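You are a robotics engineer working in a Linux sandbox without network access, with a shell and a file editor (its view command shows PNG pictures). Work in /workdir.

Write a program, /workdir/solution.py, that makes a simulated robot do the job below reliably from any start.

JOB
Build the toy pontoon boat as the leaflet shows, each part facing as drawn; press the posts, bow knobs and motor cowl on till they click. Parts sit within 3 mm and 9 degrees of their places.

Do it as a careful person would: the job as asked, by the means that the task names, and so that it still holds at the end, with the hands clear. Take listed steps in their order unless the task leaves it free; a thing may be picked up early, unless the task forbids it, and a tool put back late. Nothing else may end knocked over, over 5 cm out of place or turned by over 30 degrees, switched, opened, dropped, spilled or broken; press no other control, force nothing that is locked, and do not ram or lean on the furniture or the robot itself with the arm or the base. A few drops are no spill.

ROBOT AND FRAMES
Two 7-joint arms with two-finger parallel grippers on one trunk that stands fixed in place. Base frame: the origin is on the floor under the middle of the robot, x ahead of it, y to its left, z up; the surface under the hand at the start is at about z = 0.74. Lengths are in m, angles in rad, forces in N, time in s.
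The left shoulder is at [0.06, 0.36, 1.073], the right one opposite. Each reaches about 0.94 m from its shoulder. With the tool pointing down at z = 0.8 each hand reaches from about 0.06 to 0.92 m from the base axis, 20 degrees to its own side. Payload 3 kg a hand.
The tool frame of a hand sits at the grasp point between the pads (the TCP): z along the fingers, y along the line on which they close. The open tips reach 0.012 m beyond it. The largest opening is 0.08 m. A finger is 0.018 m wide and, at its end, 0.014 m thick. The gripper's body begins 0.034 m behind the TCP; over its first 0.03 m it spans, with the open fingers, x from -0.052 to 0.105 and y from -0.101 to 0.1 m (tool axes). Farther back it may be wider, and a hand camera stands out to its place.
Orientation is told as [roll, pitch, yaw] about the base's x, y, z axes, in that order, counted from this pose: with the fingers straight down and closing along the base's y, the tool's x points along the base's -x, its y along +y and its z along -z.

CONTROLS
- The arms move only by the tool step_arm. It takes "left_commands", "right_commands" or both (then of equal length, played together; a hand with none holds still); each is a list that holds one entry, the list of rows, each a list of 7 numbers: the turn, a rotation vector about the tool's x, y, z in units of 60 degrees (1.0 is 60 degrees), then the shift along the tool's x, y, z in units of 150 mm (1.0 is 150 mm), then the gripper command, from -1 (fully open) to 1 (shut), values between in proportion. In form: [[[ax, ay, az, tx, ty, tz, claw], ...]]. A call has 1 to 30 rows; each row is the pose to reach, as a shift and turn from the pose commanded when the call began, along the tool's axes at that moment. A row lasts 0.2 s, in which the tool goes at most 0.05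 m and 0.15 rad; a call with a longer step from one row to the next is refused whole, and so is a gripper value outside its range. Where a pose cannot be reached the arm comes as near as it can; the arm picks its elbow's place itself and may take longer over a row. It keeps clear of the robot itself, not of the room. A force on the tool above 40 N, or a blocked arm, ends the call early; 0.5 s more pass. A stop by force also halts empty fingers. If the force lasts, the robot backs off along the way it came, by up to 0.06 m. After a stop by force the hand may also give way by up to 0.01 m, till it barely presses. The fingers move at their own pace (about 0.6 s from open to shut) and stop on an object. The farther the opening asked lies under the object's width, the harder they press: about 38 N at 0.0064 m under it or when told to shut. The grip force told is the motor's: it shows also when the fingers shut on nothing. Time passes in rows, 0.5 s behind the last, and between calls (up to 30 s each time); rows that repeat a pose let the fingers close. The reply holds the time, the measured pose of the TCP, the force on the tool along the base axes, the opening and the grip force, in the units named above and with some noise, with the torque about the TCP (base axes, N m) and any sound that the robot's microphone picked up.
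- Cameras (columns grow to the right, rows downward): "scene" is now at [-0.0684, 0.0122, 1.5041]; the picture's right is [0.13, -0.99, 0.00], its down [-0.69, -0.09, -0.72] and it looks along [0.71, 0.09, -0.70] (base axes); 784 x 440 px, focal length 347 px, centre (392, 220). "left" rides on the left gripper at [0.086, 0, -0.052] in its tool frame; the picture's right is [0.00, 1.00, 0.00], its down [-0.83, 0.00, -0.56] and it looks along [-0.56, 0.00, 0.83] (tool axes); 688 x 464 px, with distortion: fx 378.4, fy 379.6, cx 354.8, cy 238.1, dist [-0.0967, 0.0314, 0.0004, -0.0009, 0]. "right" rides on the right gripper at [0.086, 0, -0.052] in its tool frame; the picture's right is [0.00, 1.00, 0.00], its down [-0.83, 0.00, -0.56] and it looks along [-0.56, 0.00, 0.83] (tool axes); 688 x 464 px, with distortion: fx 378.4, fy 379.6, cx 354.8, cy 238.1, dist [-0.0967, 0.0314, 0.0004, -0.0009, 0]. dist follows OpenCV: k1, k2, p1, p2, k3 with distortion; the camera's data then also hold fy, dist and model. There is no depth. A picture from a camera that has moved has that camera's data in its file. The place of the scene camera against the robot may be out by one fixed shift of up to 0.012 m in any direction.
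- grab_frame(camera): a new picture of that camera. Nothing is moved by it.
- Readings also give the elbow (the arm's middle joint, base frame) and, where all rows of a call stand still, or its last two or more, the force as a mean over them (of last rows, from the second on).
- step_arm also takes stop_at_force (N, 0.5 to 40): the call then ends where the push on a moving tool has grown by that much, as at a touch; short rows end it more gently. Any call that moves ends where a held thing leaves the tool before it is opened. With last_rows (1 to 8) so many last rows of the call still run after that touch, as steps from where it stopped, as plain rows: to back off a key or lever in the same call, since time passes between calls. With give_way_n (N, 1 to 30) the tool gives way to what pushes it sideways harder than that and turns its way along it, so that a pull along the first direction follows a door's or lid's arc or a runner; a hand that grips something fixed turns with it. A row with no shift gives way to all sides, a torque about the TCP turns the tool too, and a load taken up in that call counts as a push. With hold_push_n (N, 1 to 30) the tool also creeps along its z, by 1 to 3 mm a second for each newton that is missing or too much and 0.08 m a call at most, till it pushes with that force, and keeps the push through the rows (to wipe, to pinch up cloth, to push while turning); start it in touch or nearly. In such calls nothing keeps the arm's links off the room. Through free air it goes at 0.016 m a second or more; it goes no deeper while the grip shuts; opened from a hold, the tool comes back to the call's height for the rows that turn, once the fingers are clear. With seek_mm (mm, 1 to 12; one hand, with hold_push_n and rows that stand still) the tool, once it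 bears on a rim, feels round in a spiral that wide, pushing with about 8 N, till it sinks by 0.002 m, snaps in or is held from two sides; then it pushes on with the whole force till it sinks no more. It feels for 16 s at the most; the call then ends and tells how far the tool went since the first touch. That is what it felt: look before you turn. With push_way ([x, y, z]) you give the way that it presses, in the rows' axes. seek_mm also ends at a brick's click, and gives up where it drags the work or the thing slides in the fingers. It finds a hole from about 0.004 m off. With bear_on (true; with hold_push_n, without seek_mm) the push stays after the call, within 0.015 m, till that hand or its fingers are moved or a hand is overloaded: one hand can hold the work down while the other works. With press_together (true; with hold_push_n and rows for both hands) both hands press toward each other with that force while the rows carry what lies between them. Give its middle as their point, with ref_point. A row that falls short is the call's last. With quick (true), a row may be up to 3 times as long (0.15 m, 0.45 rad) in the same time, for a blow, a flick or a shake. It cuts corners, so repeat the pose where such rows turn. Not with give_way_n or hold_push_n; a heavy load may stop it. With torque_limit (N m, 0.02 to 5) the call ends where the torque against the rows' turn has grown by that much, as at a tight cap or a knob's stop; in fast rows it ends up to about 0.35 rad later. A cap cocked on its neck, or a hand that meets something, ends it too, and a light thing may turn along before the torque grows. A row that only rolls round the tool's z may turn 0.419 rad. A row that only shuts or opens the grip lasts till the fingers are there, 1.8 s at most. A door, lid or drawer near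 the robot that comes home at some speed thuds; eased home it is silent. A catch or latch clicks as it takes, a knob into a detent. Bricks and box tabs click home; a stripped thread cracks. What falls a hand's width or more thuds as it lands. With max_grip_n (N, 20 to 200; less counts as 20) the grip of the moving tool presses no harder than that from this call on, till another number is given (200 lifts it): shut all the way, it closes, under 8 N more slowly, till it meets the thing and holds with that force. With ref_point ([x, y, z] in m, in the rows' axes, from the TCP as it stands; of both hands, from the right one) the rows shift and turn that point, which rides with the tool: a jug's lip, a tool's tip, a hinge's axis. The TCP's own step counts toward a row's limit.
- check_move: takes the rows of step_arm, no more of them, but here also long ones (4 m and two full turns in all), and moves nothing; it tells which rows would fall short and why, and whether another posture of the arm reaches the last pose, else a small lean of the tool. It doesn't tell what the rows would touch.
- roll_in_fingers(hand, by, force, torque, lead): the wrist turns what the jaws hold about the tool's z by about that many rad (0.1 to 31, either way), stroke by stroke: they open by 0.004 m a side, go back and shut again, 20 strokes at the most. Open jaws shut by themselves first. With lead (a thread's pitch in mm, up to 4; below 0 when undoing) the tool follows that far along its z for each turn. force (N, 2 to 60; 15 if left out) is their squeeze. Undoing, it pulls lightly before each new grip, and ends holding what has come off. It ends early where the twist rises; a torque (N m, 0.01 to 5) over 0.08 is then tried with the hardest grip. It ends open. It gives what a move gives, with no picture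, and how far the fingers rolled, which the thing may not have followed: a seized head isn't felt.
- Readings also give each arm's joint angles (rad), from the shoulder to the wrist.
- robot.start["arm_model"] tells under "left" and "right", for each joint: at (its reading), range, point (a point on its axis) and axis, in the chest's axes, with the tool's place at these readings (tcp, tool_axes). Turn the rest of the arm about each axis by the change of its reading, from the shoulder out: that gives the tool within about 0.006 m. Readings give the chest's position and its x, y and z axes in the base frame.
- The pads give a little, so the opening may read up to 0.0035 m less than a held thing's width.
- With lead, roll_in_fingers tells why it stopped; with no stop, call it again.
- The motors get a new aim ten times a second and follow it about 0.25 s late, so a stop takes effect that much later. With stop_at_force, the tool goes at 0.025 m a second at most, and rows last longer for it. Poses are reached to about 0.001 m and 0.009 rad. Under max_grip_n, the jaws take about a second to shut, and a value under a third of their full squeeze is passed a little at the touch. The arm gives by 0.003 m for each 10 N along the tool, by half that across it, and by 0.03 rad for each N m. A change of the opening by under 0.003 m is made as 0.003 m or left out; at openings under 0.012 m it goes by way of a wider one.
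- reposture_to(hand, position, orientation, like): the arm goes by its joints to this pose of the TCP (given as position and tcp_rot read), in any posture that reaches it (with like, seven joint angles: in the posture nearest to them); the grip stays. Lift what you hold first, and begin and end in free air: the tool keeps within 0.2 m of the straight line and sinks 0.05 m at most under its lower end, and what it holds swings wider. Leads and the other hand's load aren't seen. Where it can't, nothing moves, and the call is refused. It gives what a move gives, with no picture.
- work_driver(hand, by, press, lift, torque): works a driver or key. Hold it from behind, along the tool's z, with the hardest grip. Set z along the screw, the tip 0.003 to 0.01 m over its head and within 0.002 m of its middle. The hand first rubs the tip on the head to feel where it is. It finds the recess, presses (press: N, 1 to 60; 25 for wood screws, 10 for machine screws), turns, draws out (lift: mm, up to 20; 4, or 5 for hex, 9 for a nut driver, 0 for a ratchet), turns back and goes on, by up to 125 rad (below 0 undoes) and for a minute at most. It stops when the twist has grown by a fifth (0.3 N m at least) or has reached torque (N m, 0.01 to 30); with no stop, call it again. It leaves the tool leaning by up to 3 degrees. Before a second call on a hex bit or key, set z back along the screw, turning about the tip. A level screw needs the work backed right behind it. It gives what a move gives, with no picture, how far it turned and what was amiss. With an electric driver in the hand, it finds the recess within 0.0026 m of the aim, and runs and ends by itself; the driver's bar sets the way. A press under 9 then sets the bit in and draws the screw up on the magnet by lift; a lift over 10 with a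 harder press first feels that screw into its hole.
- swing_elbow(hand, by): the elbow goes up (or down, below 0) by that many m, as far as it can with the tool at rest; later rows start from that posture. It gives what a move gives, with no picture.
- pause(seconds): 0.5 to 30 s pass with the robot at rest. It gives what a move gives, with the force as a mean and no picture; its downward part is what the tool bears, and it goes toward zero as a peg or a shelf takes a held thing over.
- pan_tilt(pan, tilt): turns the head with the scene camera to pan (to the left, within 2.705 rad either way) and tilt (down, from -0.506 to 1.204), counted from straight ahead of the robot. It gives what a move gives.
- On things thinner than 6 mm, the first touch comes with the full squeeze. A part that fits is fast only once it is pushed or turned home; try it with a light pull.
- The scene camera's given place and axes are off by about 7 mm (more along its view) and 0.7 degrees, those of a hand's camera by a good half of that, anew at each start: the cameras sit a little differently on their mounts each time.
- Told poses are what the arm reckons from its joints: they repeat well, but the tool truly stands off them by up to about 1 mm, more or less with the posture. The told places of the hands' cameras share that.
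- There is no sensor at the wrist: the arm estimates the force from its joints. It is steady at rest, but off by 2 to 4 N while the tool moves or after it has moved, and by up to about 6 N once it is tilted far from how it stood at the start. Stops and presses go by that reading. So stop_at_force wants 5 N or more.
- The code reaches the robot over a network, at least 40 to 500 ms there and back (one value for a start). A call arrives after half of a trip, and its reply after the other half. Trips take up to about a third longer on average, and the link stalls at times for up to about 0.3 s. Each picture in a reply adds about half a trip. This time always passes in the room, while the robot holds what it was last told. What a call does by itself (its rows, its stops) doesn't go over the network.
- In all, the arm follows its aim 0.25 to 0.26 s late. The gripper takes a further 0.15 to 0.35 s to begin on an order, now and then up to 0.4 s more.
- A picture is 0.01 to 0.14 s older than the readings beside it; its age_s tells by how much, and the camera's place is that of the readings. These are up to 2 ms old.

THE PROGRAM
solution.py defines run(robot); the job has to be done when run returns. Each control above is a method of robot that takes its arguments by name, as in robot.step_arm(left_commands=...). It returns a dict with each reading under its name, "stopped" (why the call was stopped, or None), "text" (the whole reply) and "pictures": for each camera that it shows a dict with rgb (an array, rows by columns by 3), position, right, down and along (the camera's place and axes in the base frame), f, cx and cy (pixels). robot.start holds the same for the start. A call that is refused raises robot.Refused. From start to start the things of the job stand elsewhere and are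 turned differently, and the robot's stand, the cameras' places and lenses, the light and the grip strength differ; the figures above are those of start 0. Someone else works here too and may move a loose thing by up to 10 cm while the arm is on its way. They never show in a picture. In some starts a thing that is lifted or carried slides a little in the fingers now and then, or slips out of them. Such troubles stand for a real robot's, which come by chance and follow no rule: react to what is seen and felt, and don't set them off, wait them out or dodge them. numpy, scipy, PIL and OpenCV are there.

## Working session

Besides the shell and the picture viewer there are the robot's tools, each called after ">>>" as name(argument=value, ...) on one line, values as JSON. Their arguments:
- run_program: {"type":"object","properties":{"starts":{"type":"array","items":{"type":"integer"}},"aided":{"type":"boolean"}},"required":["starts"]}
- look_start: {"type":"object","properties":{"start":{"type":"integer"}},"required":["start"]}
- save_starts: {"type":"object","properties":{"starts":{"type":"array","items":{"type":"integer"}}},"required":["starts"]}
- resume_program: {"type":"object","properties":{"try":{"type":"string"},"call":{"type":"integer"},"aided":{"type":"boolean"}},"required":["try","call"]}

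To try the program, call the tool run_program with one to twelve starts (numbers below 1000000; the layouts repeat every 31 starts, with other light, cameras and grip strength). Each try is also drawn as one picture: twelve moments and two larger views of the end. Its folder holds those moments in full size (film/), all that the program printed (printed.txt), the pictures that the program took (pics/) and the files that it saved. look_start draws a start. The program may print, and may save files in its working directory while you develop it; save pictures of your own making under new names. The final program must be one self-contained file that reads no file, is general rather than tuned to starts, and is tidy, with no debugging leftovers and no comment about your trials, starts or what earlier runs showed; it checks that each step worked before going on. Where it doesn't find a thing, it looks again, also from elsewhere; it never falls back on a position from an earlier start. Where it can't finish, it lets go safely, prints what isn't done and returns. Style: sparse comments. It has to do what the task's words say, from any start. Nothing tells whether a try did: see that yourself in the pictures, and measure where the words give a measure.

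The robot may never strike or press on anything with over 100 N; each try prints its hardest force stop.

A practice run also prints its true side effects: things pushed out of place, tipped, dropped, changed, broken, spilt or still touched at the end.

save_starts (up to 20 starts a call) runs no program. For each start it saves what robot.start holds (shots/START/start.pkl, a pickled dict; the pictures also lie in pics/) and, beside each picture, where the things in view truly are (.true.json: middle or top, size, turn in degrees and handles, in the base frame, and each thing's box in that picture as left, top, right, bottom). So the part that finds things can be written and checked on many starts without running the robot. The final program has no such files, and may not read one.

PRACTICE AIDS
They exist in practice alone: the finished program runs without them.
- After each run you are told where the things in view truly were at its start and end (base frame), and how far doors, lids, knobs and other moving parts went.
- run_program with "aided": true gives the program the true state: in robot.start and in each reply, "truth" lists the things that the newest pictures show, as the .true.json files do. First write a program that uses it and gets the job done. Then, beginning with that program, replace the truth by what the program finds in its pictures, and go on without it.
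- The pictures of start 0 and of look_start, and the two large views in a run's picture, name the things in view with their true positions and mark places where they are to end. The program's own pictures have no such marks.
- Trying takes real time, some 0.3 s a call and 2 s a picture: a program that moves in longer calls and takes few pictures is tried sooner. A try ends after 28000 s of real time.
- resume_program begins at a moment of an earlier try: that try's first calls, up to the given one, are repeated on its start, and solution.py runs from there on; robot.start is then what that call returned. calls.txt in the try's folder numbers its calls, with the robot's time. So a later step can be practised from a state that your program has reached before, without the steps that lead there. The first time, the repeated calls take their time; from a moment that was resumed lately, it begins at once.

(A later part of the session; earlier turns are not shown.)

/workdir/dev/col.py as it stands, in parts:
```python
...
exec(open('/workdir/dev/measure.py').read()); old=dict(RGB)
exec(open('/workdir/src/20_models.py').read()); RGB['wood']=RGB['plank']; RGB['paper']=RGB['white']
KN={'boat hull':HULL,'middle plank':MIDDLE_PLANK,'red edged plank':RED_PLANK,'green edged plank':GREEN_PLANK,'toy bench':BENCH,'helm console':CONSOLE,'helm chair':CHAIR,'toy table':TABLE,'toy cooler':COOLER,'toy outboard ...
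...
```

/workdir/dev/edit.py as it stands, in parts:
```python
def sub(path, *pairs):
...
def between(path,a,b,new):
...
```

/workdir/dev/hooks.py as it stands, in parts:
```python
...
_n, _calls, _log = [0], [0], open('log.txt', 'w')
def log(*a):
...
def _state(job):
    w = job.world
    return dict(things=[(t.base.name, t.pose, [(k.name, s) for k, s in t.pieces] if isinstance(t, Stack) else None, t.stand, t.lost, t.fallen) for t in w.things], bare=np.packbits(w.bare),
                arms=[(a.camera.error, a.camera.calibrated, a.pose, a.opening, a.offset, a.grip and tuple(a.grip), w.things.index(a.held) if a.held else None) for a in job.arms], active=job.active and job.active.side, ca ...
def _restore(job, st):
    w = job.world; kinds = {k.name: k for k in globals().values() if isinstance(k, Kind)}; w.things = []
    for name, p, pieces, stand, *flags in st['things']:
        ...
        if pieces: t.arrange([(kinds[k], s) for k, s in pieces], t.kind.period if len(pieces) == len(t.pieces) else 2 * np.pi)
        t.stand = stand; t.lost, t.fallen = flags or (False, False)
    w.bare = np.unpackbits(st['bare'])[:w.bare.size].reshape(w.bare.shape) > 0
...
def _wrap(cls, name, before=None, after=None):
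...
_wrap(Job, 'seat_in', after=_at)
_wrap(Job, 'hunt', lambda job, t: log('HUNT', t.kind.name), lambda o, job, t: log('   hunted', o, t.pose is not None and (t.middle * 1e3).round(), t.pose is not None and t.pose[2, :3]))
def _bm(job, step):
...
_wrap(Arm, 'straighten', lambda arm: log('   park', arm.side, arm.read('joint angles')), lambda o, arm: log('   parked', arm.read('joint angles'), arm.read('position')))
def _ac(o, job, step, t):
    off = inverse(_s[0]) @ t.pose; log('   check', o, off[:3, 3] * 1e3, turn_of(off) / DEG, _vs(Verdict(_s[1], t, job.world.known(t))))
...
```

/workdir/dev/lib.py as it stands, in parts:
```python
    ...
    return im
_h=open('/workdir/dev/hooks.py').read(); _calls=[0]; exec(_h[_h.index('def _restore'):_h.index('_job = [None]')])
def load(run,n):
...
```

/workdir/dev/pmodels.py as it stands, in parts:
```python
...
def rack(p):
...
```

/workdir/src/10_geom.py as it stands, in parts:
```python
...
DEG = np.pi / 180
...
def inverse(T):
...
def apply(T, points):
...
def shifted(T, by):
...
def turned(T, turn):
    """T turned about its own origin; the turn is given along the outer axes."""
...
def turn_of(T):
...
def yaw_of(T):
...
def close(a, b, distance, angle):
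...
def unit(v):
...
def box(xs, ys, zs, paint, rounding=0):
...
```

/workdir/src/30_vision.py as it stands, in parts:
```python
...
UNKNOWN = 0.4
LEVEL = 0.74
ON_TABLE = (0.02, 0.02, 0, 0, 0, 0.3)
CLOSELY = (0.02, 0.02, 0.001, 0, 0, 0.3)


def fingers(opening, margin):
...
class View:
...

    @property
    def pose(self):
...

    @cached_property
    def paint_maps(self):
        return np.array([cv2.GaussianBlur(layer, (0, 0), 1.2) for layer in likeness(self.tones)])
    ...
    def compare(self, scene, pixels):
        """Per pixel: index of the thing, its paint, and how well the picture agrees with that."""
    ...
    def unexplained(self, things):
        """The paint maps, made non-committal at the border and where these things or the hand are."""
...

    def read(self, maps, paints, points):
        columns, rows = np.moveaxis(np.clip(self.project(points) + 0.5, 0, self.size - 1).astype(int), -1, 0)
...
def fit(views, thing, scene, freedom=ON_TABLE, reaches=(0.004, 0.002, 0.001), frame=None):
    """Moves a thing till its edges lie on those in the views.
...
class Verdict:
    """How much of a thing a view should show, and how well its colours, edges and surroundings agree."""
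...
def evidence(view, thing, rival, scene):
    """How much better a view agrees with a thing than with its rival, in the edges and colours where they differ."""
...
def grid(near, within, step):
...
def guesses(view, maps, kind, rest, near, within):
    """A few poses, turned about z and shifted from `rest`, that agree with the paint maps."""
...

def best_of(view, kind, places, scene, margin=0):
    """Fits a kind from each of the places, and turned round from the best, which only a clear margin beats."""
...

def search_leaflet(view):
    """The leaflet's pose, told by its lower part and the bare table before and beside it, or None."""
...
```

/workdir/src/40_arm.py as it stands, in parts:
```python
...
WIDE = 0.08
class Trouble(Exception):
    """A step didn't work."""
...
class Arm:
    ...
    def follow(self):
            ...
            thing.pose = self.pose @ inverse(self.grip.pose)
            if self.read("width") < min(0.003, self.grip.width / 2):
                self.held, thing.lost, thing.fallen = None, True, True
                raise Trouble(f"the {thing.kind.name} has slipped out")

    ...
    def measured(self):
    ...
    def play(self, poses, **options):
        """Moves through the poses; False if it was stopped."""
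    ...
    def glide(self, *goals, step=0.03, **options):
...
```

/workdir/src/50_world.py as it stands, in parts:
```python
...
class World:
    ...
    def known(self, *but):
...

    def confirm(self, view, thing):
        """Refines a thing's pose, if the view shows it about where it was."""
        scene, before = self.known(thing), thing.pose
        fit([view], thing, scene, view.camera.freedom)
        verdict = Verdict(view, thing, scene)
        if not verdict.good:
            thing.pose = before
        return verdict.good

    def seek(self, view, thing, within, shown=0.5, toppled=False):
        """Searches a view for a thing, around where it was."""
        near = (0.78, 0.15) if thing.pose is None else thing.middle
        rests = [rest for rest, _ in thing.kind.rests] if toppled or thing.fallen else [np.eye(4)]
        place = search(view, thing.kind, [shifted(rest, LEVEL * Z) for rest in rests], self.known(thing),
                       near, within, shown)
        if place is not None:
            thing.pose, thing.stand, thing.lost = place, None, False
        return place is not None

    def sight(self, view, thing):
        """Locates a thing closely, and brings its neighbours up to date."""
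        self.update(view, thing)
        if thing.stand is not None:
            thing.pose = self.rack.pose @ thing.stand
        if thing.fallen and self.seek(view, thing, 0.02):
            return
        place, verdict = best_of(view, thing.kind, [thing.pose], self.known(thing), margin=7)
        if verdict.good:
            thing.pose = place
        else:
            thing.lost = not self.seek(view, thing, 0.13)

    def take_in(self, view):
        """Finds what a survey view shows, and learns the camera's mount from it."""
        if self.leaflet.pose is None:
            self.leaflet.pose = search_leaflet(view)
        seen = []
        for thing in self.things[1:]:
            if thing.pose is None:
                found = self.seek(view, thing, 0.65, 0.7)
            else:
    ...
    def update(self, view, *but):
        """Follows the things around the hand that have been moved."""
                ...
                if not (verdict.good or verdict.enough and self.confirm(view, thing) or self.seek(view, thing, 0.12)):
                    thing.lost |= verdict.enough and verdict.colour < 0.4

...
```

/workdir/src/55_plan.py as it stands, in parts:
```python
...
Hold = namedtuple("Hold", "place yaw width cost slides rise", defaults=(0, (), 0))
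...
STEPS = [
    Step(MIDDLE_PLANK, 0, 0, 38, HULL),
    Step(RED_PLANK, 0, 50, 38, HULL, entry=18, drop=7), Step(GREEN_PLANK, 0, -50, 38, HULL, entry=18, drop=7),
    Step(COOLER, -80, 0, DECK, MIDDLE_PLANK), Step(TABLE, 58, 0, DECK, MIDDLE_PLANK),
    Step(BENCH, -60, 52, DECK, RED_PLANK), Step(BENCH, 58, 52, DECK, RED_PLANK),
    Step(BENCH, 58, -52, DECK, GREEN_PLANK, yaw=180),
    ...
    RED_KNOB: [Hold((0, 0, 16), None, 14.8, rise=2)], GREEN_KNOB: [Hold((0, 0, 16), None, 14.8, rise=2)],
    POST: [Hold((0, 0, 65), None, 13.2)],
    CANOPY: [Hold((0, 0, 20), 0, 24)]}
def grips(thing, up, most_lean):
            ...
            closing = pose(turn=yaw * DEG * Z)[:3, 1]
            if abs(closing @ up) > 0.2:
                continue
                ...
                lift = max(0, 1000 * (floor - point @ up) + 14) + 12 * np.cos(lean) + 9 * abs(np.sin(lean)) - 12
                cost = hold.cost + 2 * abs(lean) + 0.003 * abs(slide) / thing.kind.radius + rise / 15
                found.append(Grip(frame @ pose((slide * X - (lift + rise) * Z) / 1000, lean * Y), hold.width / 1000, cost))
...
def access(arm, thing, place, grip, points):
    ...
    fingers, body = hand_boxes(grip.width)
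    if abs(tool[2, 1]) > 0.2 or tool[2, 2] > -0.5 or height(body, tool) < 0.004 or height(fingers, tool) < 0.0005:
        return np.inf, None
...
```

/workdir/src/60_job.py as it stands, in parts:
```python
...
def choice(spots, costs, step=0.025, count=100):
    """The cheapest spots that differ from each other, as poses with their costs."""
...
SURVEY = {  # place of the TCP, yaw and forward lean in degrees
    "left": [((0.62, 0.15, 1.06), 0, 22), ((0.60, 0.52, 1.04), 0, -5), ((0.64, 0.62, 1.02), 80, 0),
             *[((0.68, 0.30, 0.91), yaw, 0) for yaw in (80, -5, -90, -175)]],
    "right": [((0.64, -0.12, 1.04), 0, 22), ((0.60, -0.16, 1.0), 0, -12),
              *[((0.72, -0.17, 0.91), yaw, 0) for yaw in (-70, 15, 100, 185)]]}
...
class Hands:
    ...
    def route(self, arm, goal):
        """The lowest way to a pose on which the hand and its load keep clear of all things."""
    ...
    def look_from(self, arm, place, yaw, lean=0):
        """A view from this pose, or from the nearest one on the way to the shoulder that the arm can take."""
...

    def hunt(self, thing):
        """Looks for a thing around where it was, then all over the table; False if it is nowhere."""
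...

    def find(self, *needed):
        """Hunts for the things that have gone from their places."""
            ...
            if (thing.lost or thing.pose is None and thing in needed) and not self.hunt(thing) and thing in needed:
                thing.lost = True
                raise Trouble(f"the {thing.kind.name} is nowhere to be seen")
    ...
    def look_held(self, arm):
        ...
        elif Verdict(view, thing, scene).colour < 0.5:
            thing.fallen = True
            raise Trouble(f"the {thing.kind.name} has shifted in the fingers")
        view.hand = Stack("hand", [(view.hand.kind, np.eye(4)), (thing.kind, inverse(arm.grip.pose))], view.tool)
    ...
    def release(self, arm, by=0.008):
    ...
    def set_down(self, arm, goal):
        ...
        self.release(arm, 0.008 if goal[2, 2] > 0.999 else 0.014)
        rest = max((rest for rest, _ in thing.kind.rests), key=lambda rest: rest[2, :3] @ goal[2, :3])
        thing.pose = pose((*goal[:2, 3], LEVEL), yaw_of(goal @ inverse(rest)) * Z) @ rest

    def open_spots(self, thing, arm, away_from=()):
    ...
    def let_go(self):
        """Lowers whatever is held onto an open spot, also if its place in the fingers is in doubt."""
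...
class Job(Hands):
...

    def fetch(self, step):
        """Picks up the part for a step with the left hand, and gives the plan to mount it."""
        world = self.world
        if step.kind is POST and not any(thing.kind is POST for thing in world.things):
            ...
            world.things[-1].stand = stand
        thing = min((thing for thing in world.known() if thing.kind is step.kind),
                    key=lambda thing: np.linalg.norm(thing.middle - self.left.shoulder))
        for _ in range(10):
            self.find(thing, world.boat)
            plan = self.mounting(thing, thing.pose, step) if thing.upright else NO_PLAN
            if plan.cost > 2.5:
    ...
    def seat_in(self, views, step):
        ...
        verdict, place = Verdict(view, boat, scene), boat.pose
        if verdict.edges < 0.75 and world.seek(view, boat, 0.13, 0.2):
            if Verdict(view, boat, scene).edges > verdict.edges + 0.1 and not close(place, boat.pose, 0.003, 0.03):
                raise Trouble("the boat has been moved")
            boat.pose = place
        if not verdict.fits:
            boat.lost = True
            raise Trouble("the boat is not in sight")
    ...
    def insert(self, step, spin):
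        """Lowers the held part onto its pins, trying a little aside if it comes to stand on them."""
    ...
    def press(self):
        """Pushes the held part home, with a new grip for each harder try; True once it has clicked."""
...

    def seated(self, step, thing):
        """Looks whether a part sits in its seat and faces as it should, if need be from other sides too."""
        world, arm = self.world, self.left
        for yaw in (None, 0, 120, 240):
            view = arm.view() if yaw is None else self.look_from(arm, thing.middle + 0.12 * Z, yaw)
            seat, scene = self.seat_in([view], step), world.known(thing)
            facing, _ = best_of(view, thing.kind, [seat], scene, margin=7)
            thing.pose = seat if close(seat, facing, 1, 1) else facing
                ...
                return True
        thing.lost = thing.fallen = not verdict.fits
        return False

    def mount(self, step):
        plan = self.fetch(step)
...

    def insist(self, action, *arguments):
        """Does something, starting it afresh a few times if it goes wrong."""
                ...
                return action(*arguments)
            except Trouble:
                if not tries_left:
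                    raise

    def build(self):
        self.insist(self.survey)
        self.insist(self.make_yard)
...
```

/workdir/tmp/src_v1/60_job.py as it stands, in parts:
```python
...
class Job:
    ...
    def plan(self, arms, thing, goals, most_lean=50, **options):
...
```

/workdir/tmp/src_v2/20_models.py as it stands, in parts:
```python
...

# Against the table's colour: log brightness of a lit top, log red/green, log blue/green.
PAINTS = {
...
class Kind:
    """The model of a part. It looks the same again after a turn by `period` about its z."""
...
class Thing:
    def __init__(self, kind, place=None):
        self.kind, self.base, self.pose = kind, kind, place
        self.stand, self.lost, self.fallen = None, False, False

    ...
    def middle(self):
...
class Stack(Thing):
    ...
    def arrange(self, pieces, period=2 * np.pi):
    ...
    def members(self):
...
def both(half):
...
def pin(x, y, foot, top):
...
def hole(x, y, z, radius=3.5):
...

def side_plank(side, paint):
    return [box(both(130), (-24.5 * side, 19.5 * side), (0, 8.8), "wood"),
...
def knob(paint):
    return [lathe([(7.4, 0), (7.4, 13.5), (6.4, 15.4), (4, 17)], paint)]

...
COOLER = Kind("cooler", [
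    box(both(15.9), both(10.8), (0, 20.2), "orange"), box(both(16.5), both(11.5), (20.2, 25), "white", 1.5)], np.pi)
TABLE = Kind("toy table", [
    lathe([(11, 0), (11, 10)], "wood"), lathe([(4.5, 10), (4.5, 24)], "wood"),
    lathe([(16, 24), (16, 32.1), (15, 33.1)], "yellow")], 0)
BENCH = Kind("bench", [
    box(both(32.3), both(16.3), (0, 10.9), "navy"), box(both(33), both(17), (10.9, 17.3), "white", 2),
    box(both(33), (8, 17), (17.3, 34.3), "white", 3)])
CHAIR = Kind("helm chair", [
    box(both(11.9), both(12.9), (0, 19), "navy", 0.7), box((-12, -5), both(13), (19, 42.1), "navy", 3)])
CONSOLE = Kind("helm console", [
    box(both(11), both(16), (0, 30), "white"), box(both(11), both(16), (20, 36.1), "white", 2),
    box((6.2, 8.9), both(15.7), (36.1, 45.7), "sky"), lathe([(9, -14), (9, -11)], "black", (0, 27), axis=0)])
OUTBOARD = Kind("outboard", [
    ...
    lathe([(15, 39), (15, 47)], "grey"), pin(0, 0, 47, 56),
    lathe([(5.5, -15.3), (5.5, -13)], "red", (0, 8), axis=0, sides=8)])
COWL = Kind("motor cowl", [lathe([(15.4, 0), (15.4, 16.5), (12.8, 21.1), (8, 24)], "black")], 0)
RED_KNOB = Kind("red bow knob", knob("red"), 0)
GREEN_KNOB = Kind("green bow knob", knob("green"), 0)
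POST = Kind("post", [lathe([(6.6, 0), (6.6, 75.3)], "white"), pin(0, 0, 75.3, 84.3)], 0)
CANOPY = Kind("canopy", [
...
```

```bash
cd /workdir && cat > tmp/e.py <<'E'
exec(open('/workdir/dev/edit.py').read())
sub('src/20_models.py',("self.stand, self.lost, self.fallen = None, False, False","self.stand, self.lost = None, False"),
("""def side_plank""","""def socket(x=0, square=False):
    return box(both(4.3), both(4.3), both(0.02), "hole") if square else hole(x, 0, 0)


def side_plank"""),
("(4, 17)], paint)]","(4, 17)], paint), socket()]"),
("""    box(both(15.9), both(10.8), (0, 20.2), "orange"), box(both(16.5), both(11.5), (20.2, 25), "white", 1.5)], np.pi)""",
"""    box(both(15.9), both(10.8), (0, 20.2), "orange"), box(both(16.5), both(11.5), (20.2, 25), "white", 1.5),
    socket(square=True)], np.pi)"""),
('(15, 33.1)], "yellow")], 0)','(15, 33.1)], "yellow"), socket()], 0)'),
('(17.3, 34.3), "white", 3)])','(17.3, 34.3), "white", 3), socket(-20), socket(20)])'),
('(19, 42.1), "navy", 3)])','(19, 42.1), "navy", 3),\n    socket(square=True)])'),
('"black", (0, 27), axis=0)])','"black", (0, 27), axis=0),\n    socket(square=True)])'),
('axis=0, sides=8)])','axis=0, sides=8), socket(square=True)])'),
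('(8, 24)], "black")], 0)','(8, 24)], "black"), socket()], 0)'),
('pin(0, 0, 75.3, 84.3)], 0)','pin(0, 0, 75.3, 84.3), socket()], 0)'),
("""    @cached_property
    def rests""","""    def resting(self, place):
        \"\"\"The pose at rest on the table that is nearest to this one.\"\"\"
        if not self.period:
            place = place @ pose(turn=(np.arctan2(place[2, 1], place[2, 0]) + np.pi) * Z)
        rest = max((rest for rest, _ in self.rests), key=lambda rest: rest[2, :3] @ place[2, :3])
        rest = turned(rest, yaw_of(place @ inverse(rest)) * Z)
        return shifted(rest, (apply(place, self.middle) - apply(rest, self.middle)) * (1, 1, 0) + LEVEL * Z)

    @cached_property
    def rests"""),
("# Against the table's colour","LEVEL = 0.74\n\n# Against the table's colour"))
sub('src/30_vision.py',("LEVEL = 0.74\n",""),("CLOSELY = (0.02, 0.02, 0.001, 0, 0, 0.3)\n","CLOSELY = (0.02, 0.02, 0.001, 0, 0, 0.3)\nFREELY = (0.01, 0.01, 0.01, 0.3, 0.3, 0.3)\n"),
("""    def read(self, maps""","""    def surprises(self, things, ground):
        \"\"\"Like `unexplained`, but what doesn't look like the thing `ground` counts also in front of it.\"\"\"
        pixels = np.stack(np.meshgrid(*(np.arange(1, size, 3) for size in self.size)), -1)
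        owner, _, agreement = self.compare([ground], pixels.reshape(-1, 2))
        usual = np.float32(agreement * (owner == 0)).reshape(pixels.shape[:2])
        usual = cv2.resize(cv2.dilate(usual, np.ones((3, 3))), tuple(self.size.tolist()))
        return UNKNOWN * usual + (1 - usual) * self.unexplained(things)

    def read(self, maps"""))
between('src/30_vision.py','def best_of','def search_leaflet','''def free_guesses(views, maps, thing, within):
    """A few poses in any attitude, around the thing's last one, that agree with the paint maps of all views."""
    kind, random = thing.kind, np.random.default_rng(0)
    points, normals, paints = (a[:160] for a in kind.skin)
    points = points - kind.middle

    def scores(places, turns, count):
        spots, faces = (a[:count] @ turns.as_matrix().transpose(0, 2, 1) for a in (points, normals))
        places[:, 2] = np.maximum(places[:, 2], LEVEL - spots[..., 2].min(1))
        return sum((np.maximum((faces * unit(view.pose[:3, 3] - places)[:, None]).sum(2), 0) *
                    (view.read(layers, paints[:count], spots + places[:, None]) - 0.5)).sum(1)
                   for view, layers in zip(views, maps))
    places = np.vstack([grid(thing.middle, within, 0.005) + (LEVEL + z) * Z for z in np.arange(0.005, 0.14, 0.005)])
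    odds = np.exp(5 * sum(view.read(layers, np.unique(paints[:40])[:, None], places).max(0)
                          for view, layers in zip(views, maps)))
    places = places[random.choice(len(places), 20000, p=odds / odds.sum())]
    turns = Rotation.from_rotvec(random.normal(size=places.shape) * random.choice((0.15, 0.5, 3, 3), (len(places), 1)))
    turns = turns * Rotation.from_matrix(thing.pose[:3, :3])
    best = np.argsort(-scores(places, turns, 50))[:120]
    for stride in np.geomspace(kind.radius / 4, 0.001, 12):
        steps = random.normal(size=(2, len(best), 20, 3)) * stride * np.linspace(0, 1, 20)[:, None]
        parents = np.repeat(best, 20)
        places = places[parents] + steps[0].reshape(-1, 3)
        turns = Rotation.from_rotvec(steps[1].reshape(-1, 3) * 2 / kind.radius) * turns[parents]
        merits = scores(places, turns, len(points))
        best = merits.reshape(-1, 20).argmax(1) + 20 * np.arange(len(best))
    found = []
    for index in best[np.argsort(-merits[best])]:
        place = pose(places[index], turns[index].as_rotvec()) @ pose(-kind.middle)
        if len(found) < 10 and not any(close(place, other, kind.radius / 3, 0.5) for other in found):
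            found.append(place)
    return found


def best_of(views, kind, places, scene, freedom=None, margin=0):
    """Fits a kind from each of the places, and turned round from the best, which only a clear margin beats."""
    def fitted(place):
        thing = Thing(kind, place)
        fit(views, thing, scene, freedom or views[0].camera.freedom, (0.005, 0.003, 0.001))
        return thing

    def merit(thing):
        return sum(verdict.score + verdict.sure for verdict in (Verdict(view, thing, scene) for view in views))
    best, *rivals = sorted(map(fitted, places), key=merit, reverse=True)
    angles = (np.pi, np.pi / 2, -np.pi / 2)[:1 if kind.radius > 0.035 else 3]
    turns = [angle * Z for angle in angles if abs(angle) < kind.period and (best.upright or freedom)]
    turns += [angle * axis for angle in angles for axis in (X, Y) if freedom]
    rivals = rivals[:4] + [fitted(best.pose @ pose(kind.middle, turn) @ pose(-kind.middle)) for turn in turns]
    for rival in rivals:
        if np.linalg.norm(rival.middle - best.middle) < kind.radius and \\
                sum(evidence(view, best, rival, scene) for view in views) < -margin:
            best = rival
    return best


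''')
between('src/50_world.py','    def confirm','    def take_in','''    def confirm(self, view, thing):
        """Refines a thing's pose, if the view shows it about where it was."""
        scene, before = self.known(thing), thing.pose
        fit([view], thing, scene, view.camera.freedom)
        verdict = Verdict(view, thing, scene)
        if not verdict.good:
            thing.pose = before
        return verdict.good

    def seek(self, view, thing, within, shown=0.5, edges=0, toppled=False):
        """Searches the table in a view for a thing, around where it was. `shown` and `edges` are the least asked."""
        scene, near = self.known(thing), (0.78, 0.15) if thing.pose is None else thing.middle
        maps, rests = view.unexplained(scene), [rest for rest, _ in thing.kind.rests] if toppled else [np.eye(4)]
        places = [place for rest in rests for place in guesses(view, maps, thing.kind, shifted(rest, LEVEL * Z), near, within)]
        if not places:
            return False
        best = best_of([view], thing.kind, places, scene)
        verdict = Verdict(view, best, scene)
        found = verdict.sure and verdict.shown > shown and verdict.edges > edges
        if found:
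            thing.pose, thing.stand, thing.lost = best.pose, None, False
        return found

    def rummage(self, views, thing):
        """Searches close views from several sides for a thing that may lie anyhow, also on the boat."""
        scene, others = self.known(thing), self.known(thing, self.boat)
        maps = [view.surprises(others, self.boat) if self.boat in scene else view.unexplained(others) for view in views]
        places = free_guesses(views, maps, thing, 0.16)
        places += [place for view, layers in zip(views, maps)
                   for place in guesses(view, layers, thing.kind, pose(LEVEL * Z), thing.middle, 0.16)[:2]]
        best = best_of(views, thing.kind, places, scene, FREELY)
        resting = Thing(thing.kind, thing.kind.resting(best.pose))
        if abs(resting.middle[2] - best.middle[2]) < 0.0025 and resting.pose[2, :3] @ best.pose[2, :3] > 0.985 or \\
                not thing.kind.period and abs(resting.middle[2] - best.middle[2]) < 0.002 and \\
                abs(np.arcsin(resting.pose[2, 2]) - np.arcsin(best.pose[2, 2])) < 0.17:
            fit(views, best := resting, scene)
        verdicts = [verdict for verdict in (Verdict(view, best, scene) for view in views) if verdict.enough]
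        twins = [other for stack in scene for other in (stack.members() if isinstance(stack, Stack) else [stack])
                 if other.kind is thing.kind and np.linalg.norm(other.middle - best.middle) < 0.008]
        found = not twins and sum(verdict.fits for verdict in verdicts) >= max(2, len(verdicts) - 1)
        if found:
            thing.pose, thing.stand, thing.lost = best.pose, None, False
        return found

    def sight(self, view, thing):
        """Locates a thing closely, and brings its neighbours up to date."""
        self.update(view, thing)
        if thing.stand is not None:
            thing.pose = self.rack.pose @ thing.stand
        best = best_of([view], thing.kind, [thing.pose], self.known(thing), margin=7)
        verdict = Verdict(view, best, self.known(thing))
        thing.lost = not verdict.fits
        if verdict.fits:
            thing.pose = best.pose
        if thing.lost or verdict.edges < 0.85:
            self.seek(view, thing, 0.13, edges=verdict.fits * verdict.edges + 0.08)

''')
sub('src/50_world.py',("thing.lost |= verdict.enough and verdict.colour < 0.4","thing.lost |= verdict.enough and verdict.colour < 0.4 and not verdict.fits"))
sub('src/40_arm.py',("""            if self.read("width") < min(0.003, self.grip.width / 2):
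                self.held, thing.lost, thing.fallen = None, True, True
""","""            if "left the tool" in (self.reply["stopped"] or "") or self.read("width") < min(0.003, self.grip.width / 2):
                self.held, thing.lost = None, True
"""))
sub('src/55_plan.py',("if abs(closing @ up) > 0.2:","if abs(closing @ up) > (0.15 if hold.yaw is None else 0.65):"),
("cost = hold.cost + 2 * abs(lean)","cost = hold.cost + 2 * abs(lean) + 4 * abs(closing @ up)"),
("if abs(tool[2, 1]) > 0.2 or tool[2, 2]","if abs(tool[2, 1]) > 0.65 or tool[2, 2]"),
("POST: [Hold((0, 0, 65), None, 13.2)]","POST: [Hold((0, 0, z), None, 13.2, (65 - z) / 50) for z in (65, 42, 15)]"))
between('src/60_job.py','    def hunt','    def find','''    def inspect(self, thing):
        """Looks from three sides for a thing around where it was; False if it isn't there."""
        arm = min(self.arms, key=lambda arm: np.linalg.norm(arm.shoulder - thing.middle) - 0.1 * (arm is self.active))
        above, views = (*thing.middle[:2], LEVEL + 0.16 + 0.7 * thing.kind.radius), []
        for yaw in (-110, 10, 130) if arm is self.left else (-130, -10, 110):
            views.append(self.look_from(arm, above, yaw))
            self.world.update(views[-1], thing)
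        return self.world.rummage(views, thing)

    def hunt(self, thing):
        """Looks for a thing around where it was, then all over the table; False if it is nowhere."""
        if thing.pose is not None and self.inspect(thing):
            return True
        for arm in sorted(self.arms, key=lambda arm: arm is not self.active):
            for lookout in SURVEY[arm.side]:
                view = self.look_from(arm, *lookout)
                for toppled in (False, True):
                    if self.world.seek(view, thing, 0.65, toppled=toppled) and self.inspect(thing):
                        return True
        thing.lost = False
        return False

''')
sub('src/60_job.py',("            thing.fallen = True\n",""),
("""        rest = max((rest for rest, _ in thing.kind.rests), key=lambda rest: rest[2, :3] @ goal[2, :3])
        thing.pose = pose((*goal[:2, 3], LEVEL), yaw_of(goal @ inverse(rest)) * Z) @ rest
""","""        thing.pose, thing.lost = thing.kind.resting(goal), goal[2, 2] < 0.999
"""),
("""        if verdict.edges < 0.75 and world.seek(view, boat, 0.13, 0.2):
            if Verdict(view, boat, scene).edges > verdict.edges + 0.1 and not close(place, boat.pose, 0.003, 0.03):
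                raise Trouble("the boat has been moved")
            boat.pose = place
        if not verdict.fits:
""","""        if verdict.edges < 0.75 and world.seek(view, boat, 0.13, 0.2, verdict.edges + 0.1):
            if not close(place, boat.pose, 0.003, 0.03):
                raise Trouble("the boat has been moved")
        elif not verdict.fits:
"""),
("facing, _ = best_of(view, thing.kind, [seat], scene, margin=7)","facing = best_of([view], thing.kind, [seat], scene, margin=7).pose"),
("thing.lost = thing.fallen = not verdict.fits","thing.lost = True"),
("""    def fetch(self, step):
        \"\"\"Picks up the part for a step with the left hand, and gives the plan to mount it.\"\"\"
        world""","""    def part_for(self, step):
        world"""),
("""        thing = min((thing for thing in world.known() if thing.kind is step.kind),
                    key=lambda thing: np.linalg.norm(thing.middle - self.left.shoulder))
        for _ in range(10):
            self.find(thing, world.boat)
""","""        return min((thing for thing in world.known() if thing.kind is step.kind),
                   key=lambda thing: np.linalg.norm(thing.middle - self.left.shoulder) - thing.lost)

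    def in_place(self, step, thing):
        \"\"\"Whether a part has fallen into its seat and needs no more.\"\"\"
        seats = [shifted(seat, -step.drop * Z) for seat, _ in self.seats(step)]
        return not step.clicks and any(close(seat, thing.pose, 0.003, 0.3) for seat in seats) and self.seated(step, thing, 0)

    def fetch(self, step, thing):
        \"\"\"Picks up a part with the left hand and gives the plan to mount it, or None if it is in place.\"\"\"
        for _ in range(12):
            self.find(thing, self.world.boat)
            if self.in_place(step, thing):
                return None
"""),
("""    def seated(self, step, thing):
        \"\"\"Looks whether a part sits in its seat and faces as it should, if need be from other sides too.\"\"\"
        world, arm = self.world, self.left
        for yaw in (None, 0, 120, 240):""","""    def seated(self, step, thing, first_yaw=None):
        \"\"\"Looks whether a part sits in its seat and faces as it should, if need be from other sides too.\"\"\"
        world, arm = self.world, self.left
        for yaw in (first_yaw, 120, 240):"""),
("""            except Trouble:
                if not tries_left:
                    raise
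""","""            except Trouble:
                if not tries_left:
                    raise
                if self.active and not self.active.held:
                    self.active.glide(shifted(self.active.pose, np.clip(0.9 - self.active.pose[2, 3], 0, 0.05) * Z))
"""))
between('src/60_job.py','    def mount(','    def insist','''    def fit_on(self, step, plan):
        world, arm, thing = self.world, plan.arm, plan.arm.held
        arm.clicked = False
        self.insert(step, pose(turn=yaw_of(inverse(world.boat.pose @ step.seat) @ plan.goal) * Z))
        clicked = step.clicks and self.press()
        self.release(arm)
        thing.pose = world.boat.pose @ step.seat
        if not (clicked or self.seated(step, thing)):
            raise Trouble(f"the {step.kind.name} isn't in its seat")
        if step.clicks and not clicked:
            print(f"Not done: the {step.kind.name} is in its seat, but was not heard to click.")

    def mount(self, step):
        thing, boat = self.part_for(step), self.world.boat
        if plan := self.fetch(step, thing):
            self.fit_on(step, plan)
        self.world.things.remove(thing)
        boat.arrange(boat.pieces + [(step.kind, step.seat)])
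        self.todo.remove(step)

''')
sub('dev/hooks.py',("t.stand, t.lost, t.fallen)","t.stand, t.lost)"),("t.lost, t.fallen = flags or (False, False)","t.lost = bool(flags and flags[0])"),
("def _ac(o, job, step, t):","def _ac(o, job, step, t, *a):"),
("_wrap(Job, 'hunt', lambda job, t: log('HUNT', t.kind.name), lambda o, job, t: log('   hunted', o, t.pose is not None and (t.middle * 1e3).round(), t.pose is not None and t.pose[2, :3]))",
"""_wrap(Job, 'hunt', lambda job, t: log('HUNT', t.kind.name))
_wrap(World, 'rummage', after=lambda o, w, views, t: log('   rummaged', _n[0], w.things.index(t), t.kind.name, o, (t.middle * 1e3).round(), t.pose[2, :3], ' '.join('%.2f/%.2f' % (v.colour, v.edges) for v in (Verdict(view, t, w.known(t)) for view in views))))"""))
E
python3 tmp/e.py && cat > dev/drops.py <<'E'


# ---- dev: let go of each part once on its way, to practise the recovery
_rng = np.random.default_rng(); _drop = dict(done=set(), mode=None)
def _let_fall(arm, poses):
    rows = []
    for goal in poses + poses[-1:] * 2:
        st = inverse(arm.pose) @ goal
        rows.append([*(turn_of(st) / (60 * DEG)).tolist(), *(st[:3, 3] / 0.15).tolist(), 1.0])
    for r in rows[-4:]: r[6] = float(1 - 2 * min(WIDE, arm.grip.width + 0.006) / WIDE)
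    arm.reply = arm.robot.step_arm(**{arm.side + '_commands': [rows]}); arm.pose = arm.measured()
    t = arm.held; t.pose = arm.pose @ inverse(arm.grip.pose); arm.held, t.lost, arm.opening = None, True, arm.grip.width + 0.006
    log('DROP', t.kind.name, _drop['mode'], (t.middle * 1e3).round()); _drop['mode'] = None
    raise Trouble('dropped')
def _arm_drop(job, step, plan):
    if step not in _drop['done']:
        _drop['done'].add(step); _drop['mode'] = _rng.choice(['travel', 'travel', 'high', 'high', 'low']); _drop['looks'] = 0
_wrap(Job, 'fit_on', _arm_drop)
_travel0, _look0 = Job.travel, Job.look_held
def _travel(job, arm, goal):
    if arm.held and _drop['mode'] == 'travel':
        poses = job.route(arm, goal); poses = poses[:max(3, len(poses) - int(_rng.integers(1, 12)))]
        if len(poses) > 20: arm.play(poses[:-20])
        _let_fall(arm, poses[-20:])
    return _travel0(job, arm, goal)
def _look(job, arm):
    if _drop['mode'] in ('high', 'low'):
        _drop['looks'] += 1
        if _drop['looks'] == (1 if _drop['mode'] == 'high' else 2): _let_fall(arm, [arm.pose] * 2)
    return _look0(job, arm)
Job.travel, Job.look_held = _travel, _look
def _build(job):
    job.insist(job.survey); job.insist(job.make_yard)
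    for step in STEPS:
        for k in range(5):
            try:
                job.let_go(); job.mount(step); break
            except Trouble as e:
                a = job.active
                if a and not a.held: a.glide(shifted(a.pose, np.clip(0.9 - a.pose[2, 3], 0, 0.05) * Z))
                if 'nowhere' in str(e) or 'no way' in str(e) or k == 4:
                    log('GIVEN UP', step.kind.name); print('given up', step.kind.name, e)
                    if a and a.held: break
                    t = job.part_for(step)
                    if t.lost: job.world.things.remove(t)
                    else: t.kind = Kind('junk', t.kind.solids)
                    break
Job.build = _build
E
sed -i "s/kinds = {k.name: k for k in globals().values() if isinstance(k, Kind)}/kinds = {k.name: k for k in globals().values() if isinstance(k, Kind)}/" dev/hooks.py
./build.sh dev/hooks.py dev/drops.py
cat > dev/t_rum.py <<'E'
# t_rum.py RUN thing-index|name last-view [more views...] : rummage offline
exec(open('/workdir/dev/lib.py').read())
def rum(run,ns,key,at=None):
    L=[load(run,n) for n in ns]; job=L[-1][0]; w=job.world; views=[l[2] for l in L]
    t=w.things[key] if isinstance(key,int) else [t for t in w.things if t.kind.name==key][0]
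    if at is not None: t.pose=shifted(t.pose,np.array(at)-t.middle)
    t0=time.time(); ok=w.rummage(views,t)
    print(run,ns[-1],t.kind.name,ok,(t.middle*1e3).round(),t.pose[2,:3].round(2),' '.join('%.2f/%.2f'%(v.colour,v.edges) for v in (Verdict(v,t,w.known(t)) for v in views)),'%.0fs'%(time.time()-t0),flush=True)
    return w,t,views
if sys.argv[0].endswith('t_rum.py'):
    rum('015_start9',[34,35,36],'red edged plank',(.705,.319,.81))
    j,a,v=load('015_start3',73); i=[i for i,t in enumerate(j.world.things) if t.lost][0]
    w,t,views=rum('015_start3',[73,74,75],i,(.8,0,.81))
E
timeout 300 python3 dev/t_rum.py
```

```text
015_start9 36 red edged plank True [705. 313. 787.] [ 0.   -0.01  1.  ] 0.90/0.93 0.91/0.95 0.00/0.00 6s
015_start3 75 bench False [800.   0. 810.] [ 0.    0.55 -0.83] 0.23/0.02 0.15/0.12 0.61/0.51 5s
```

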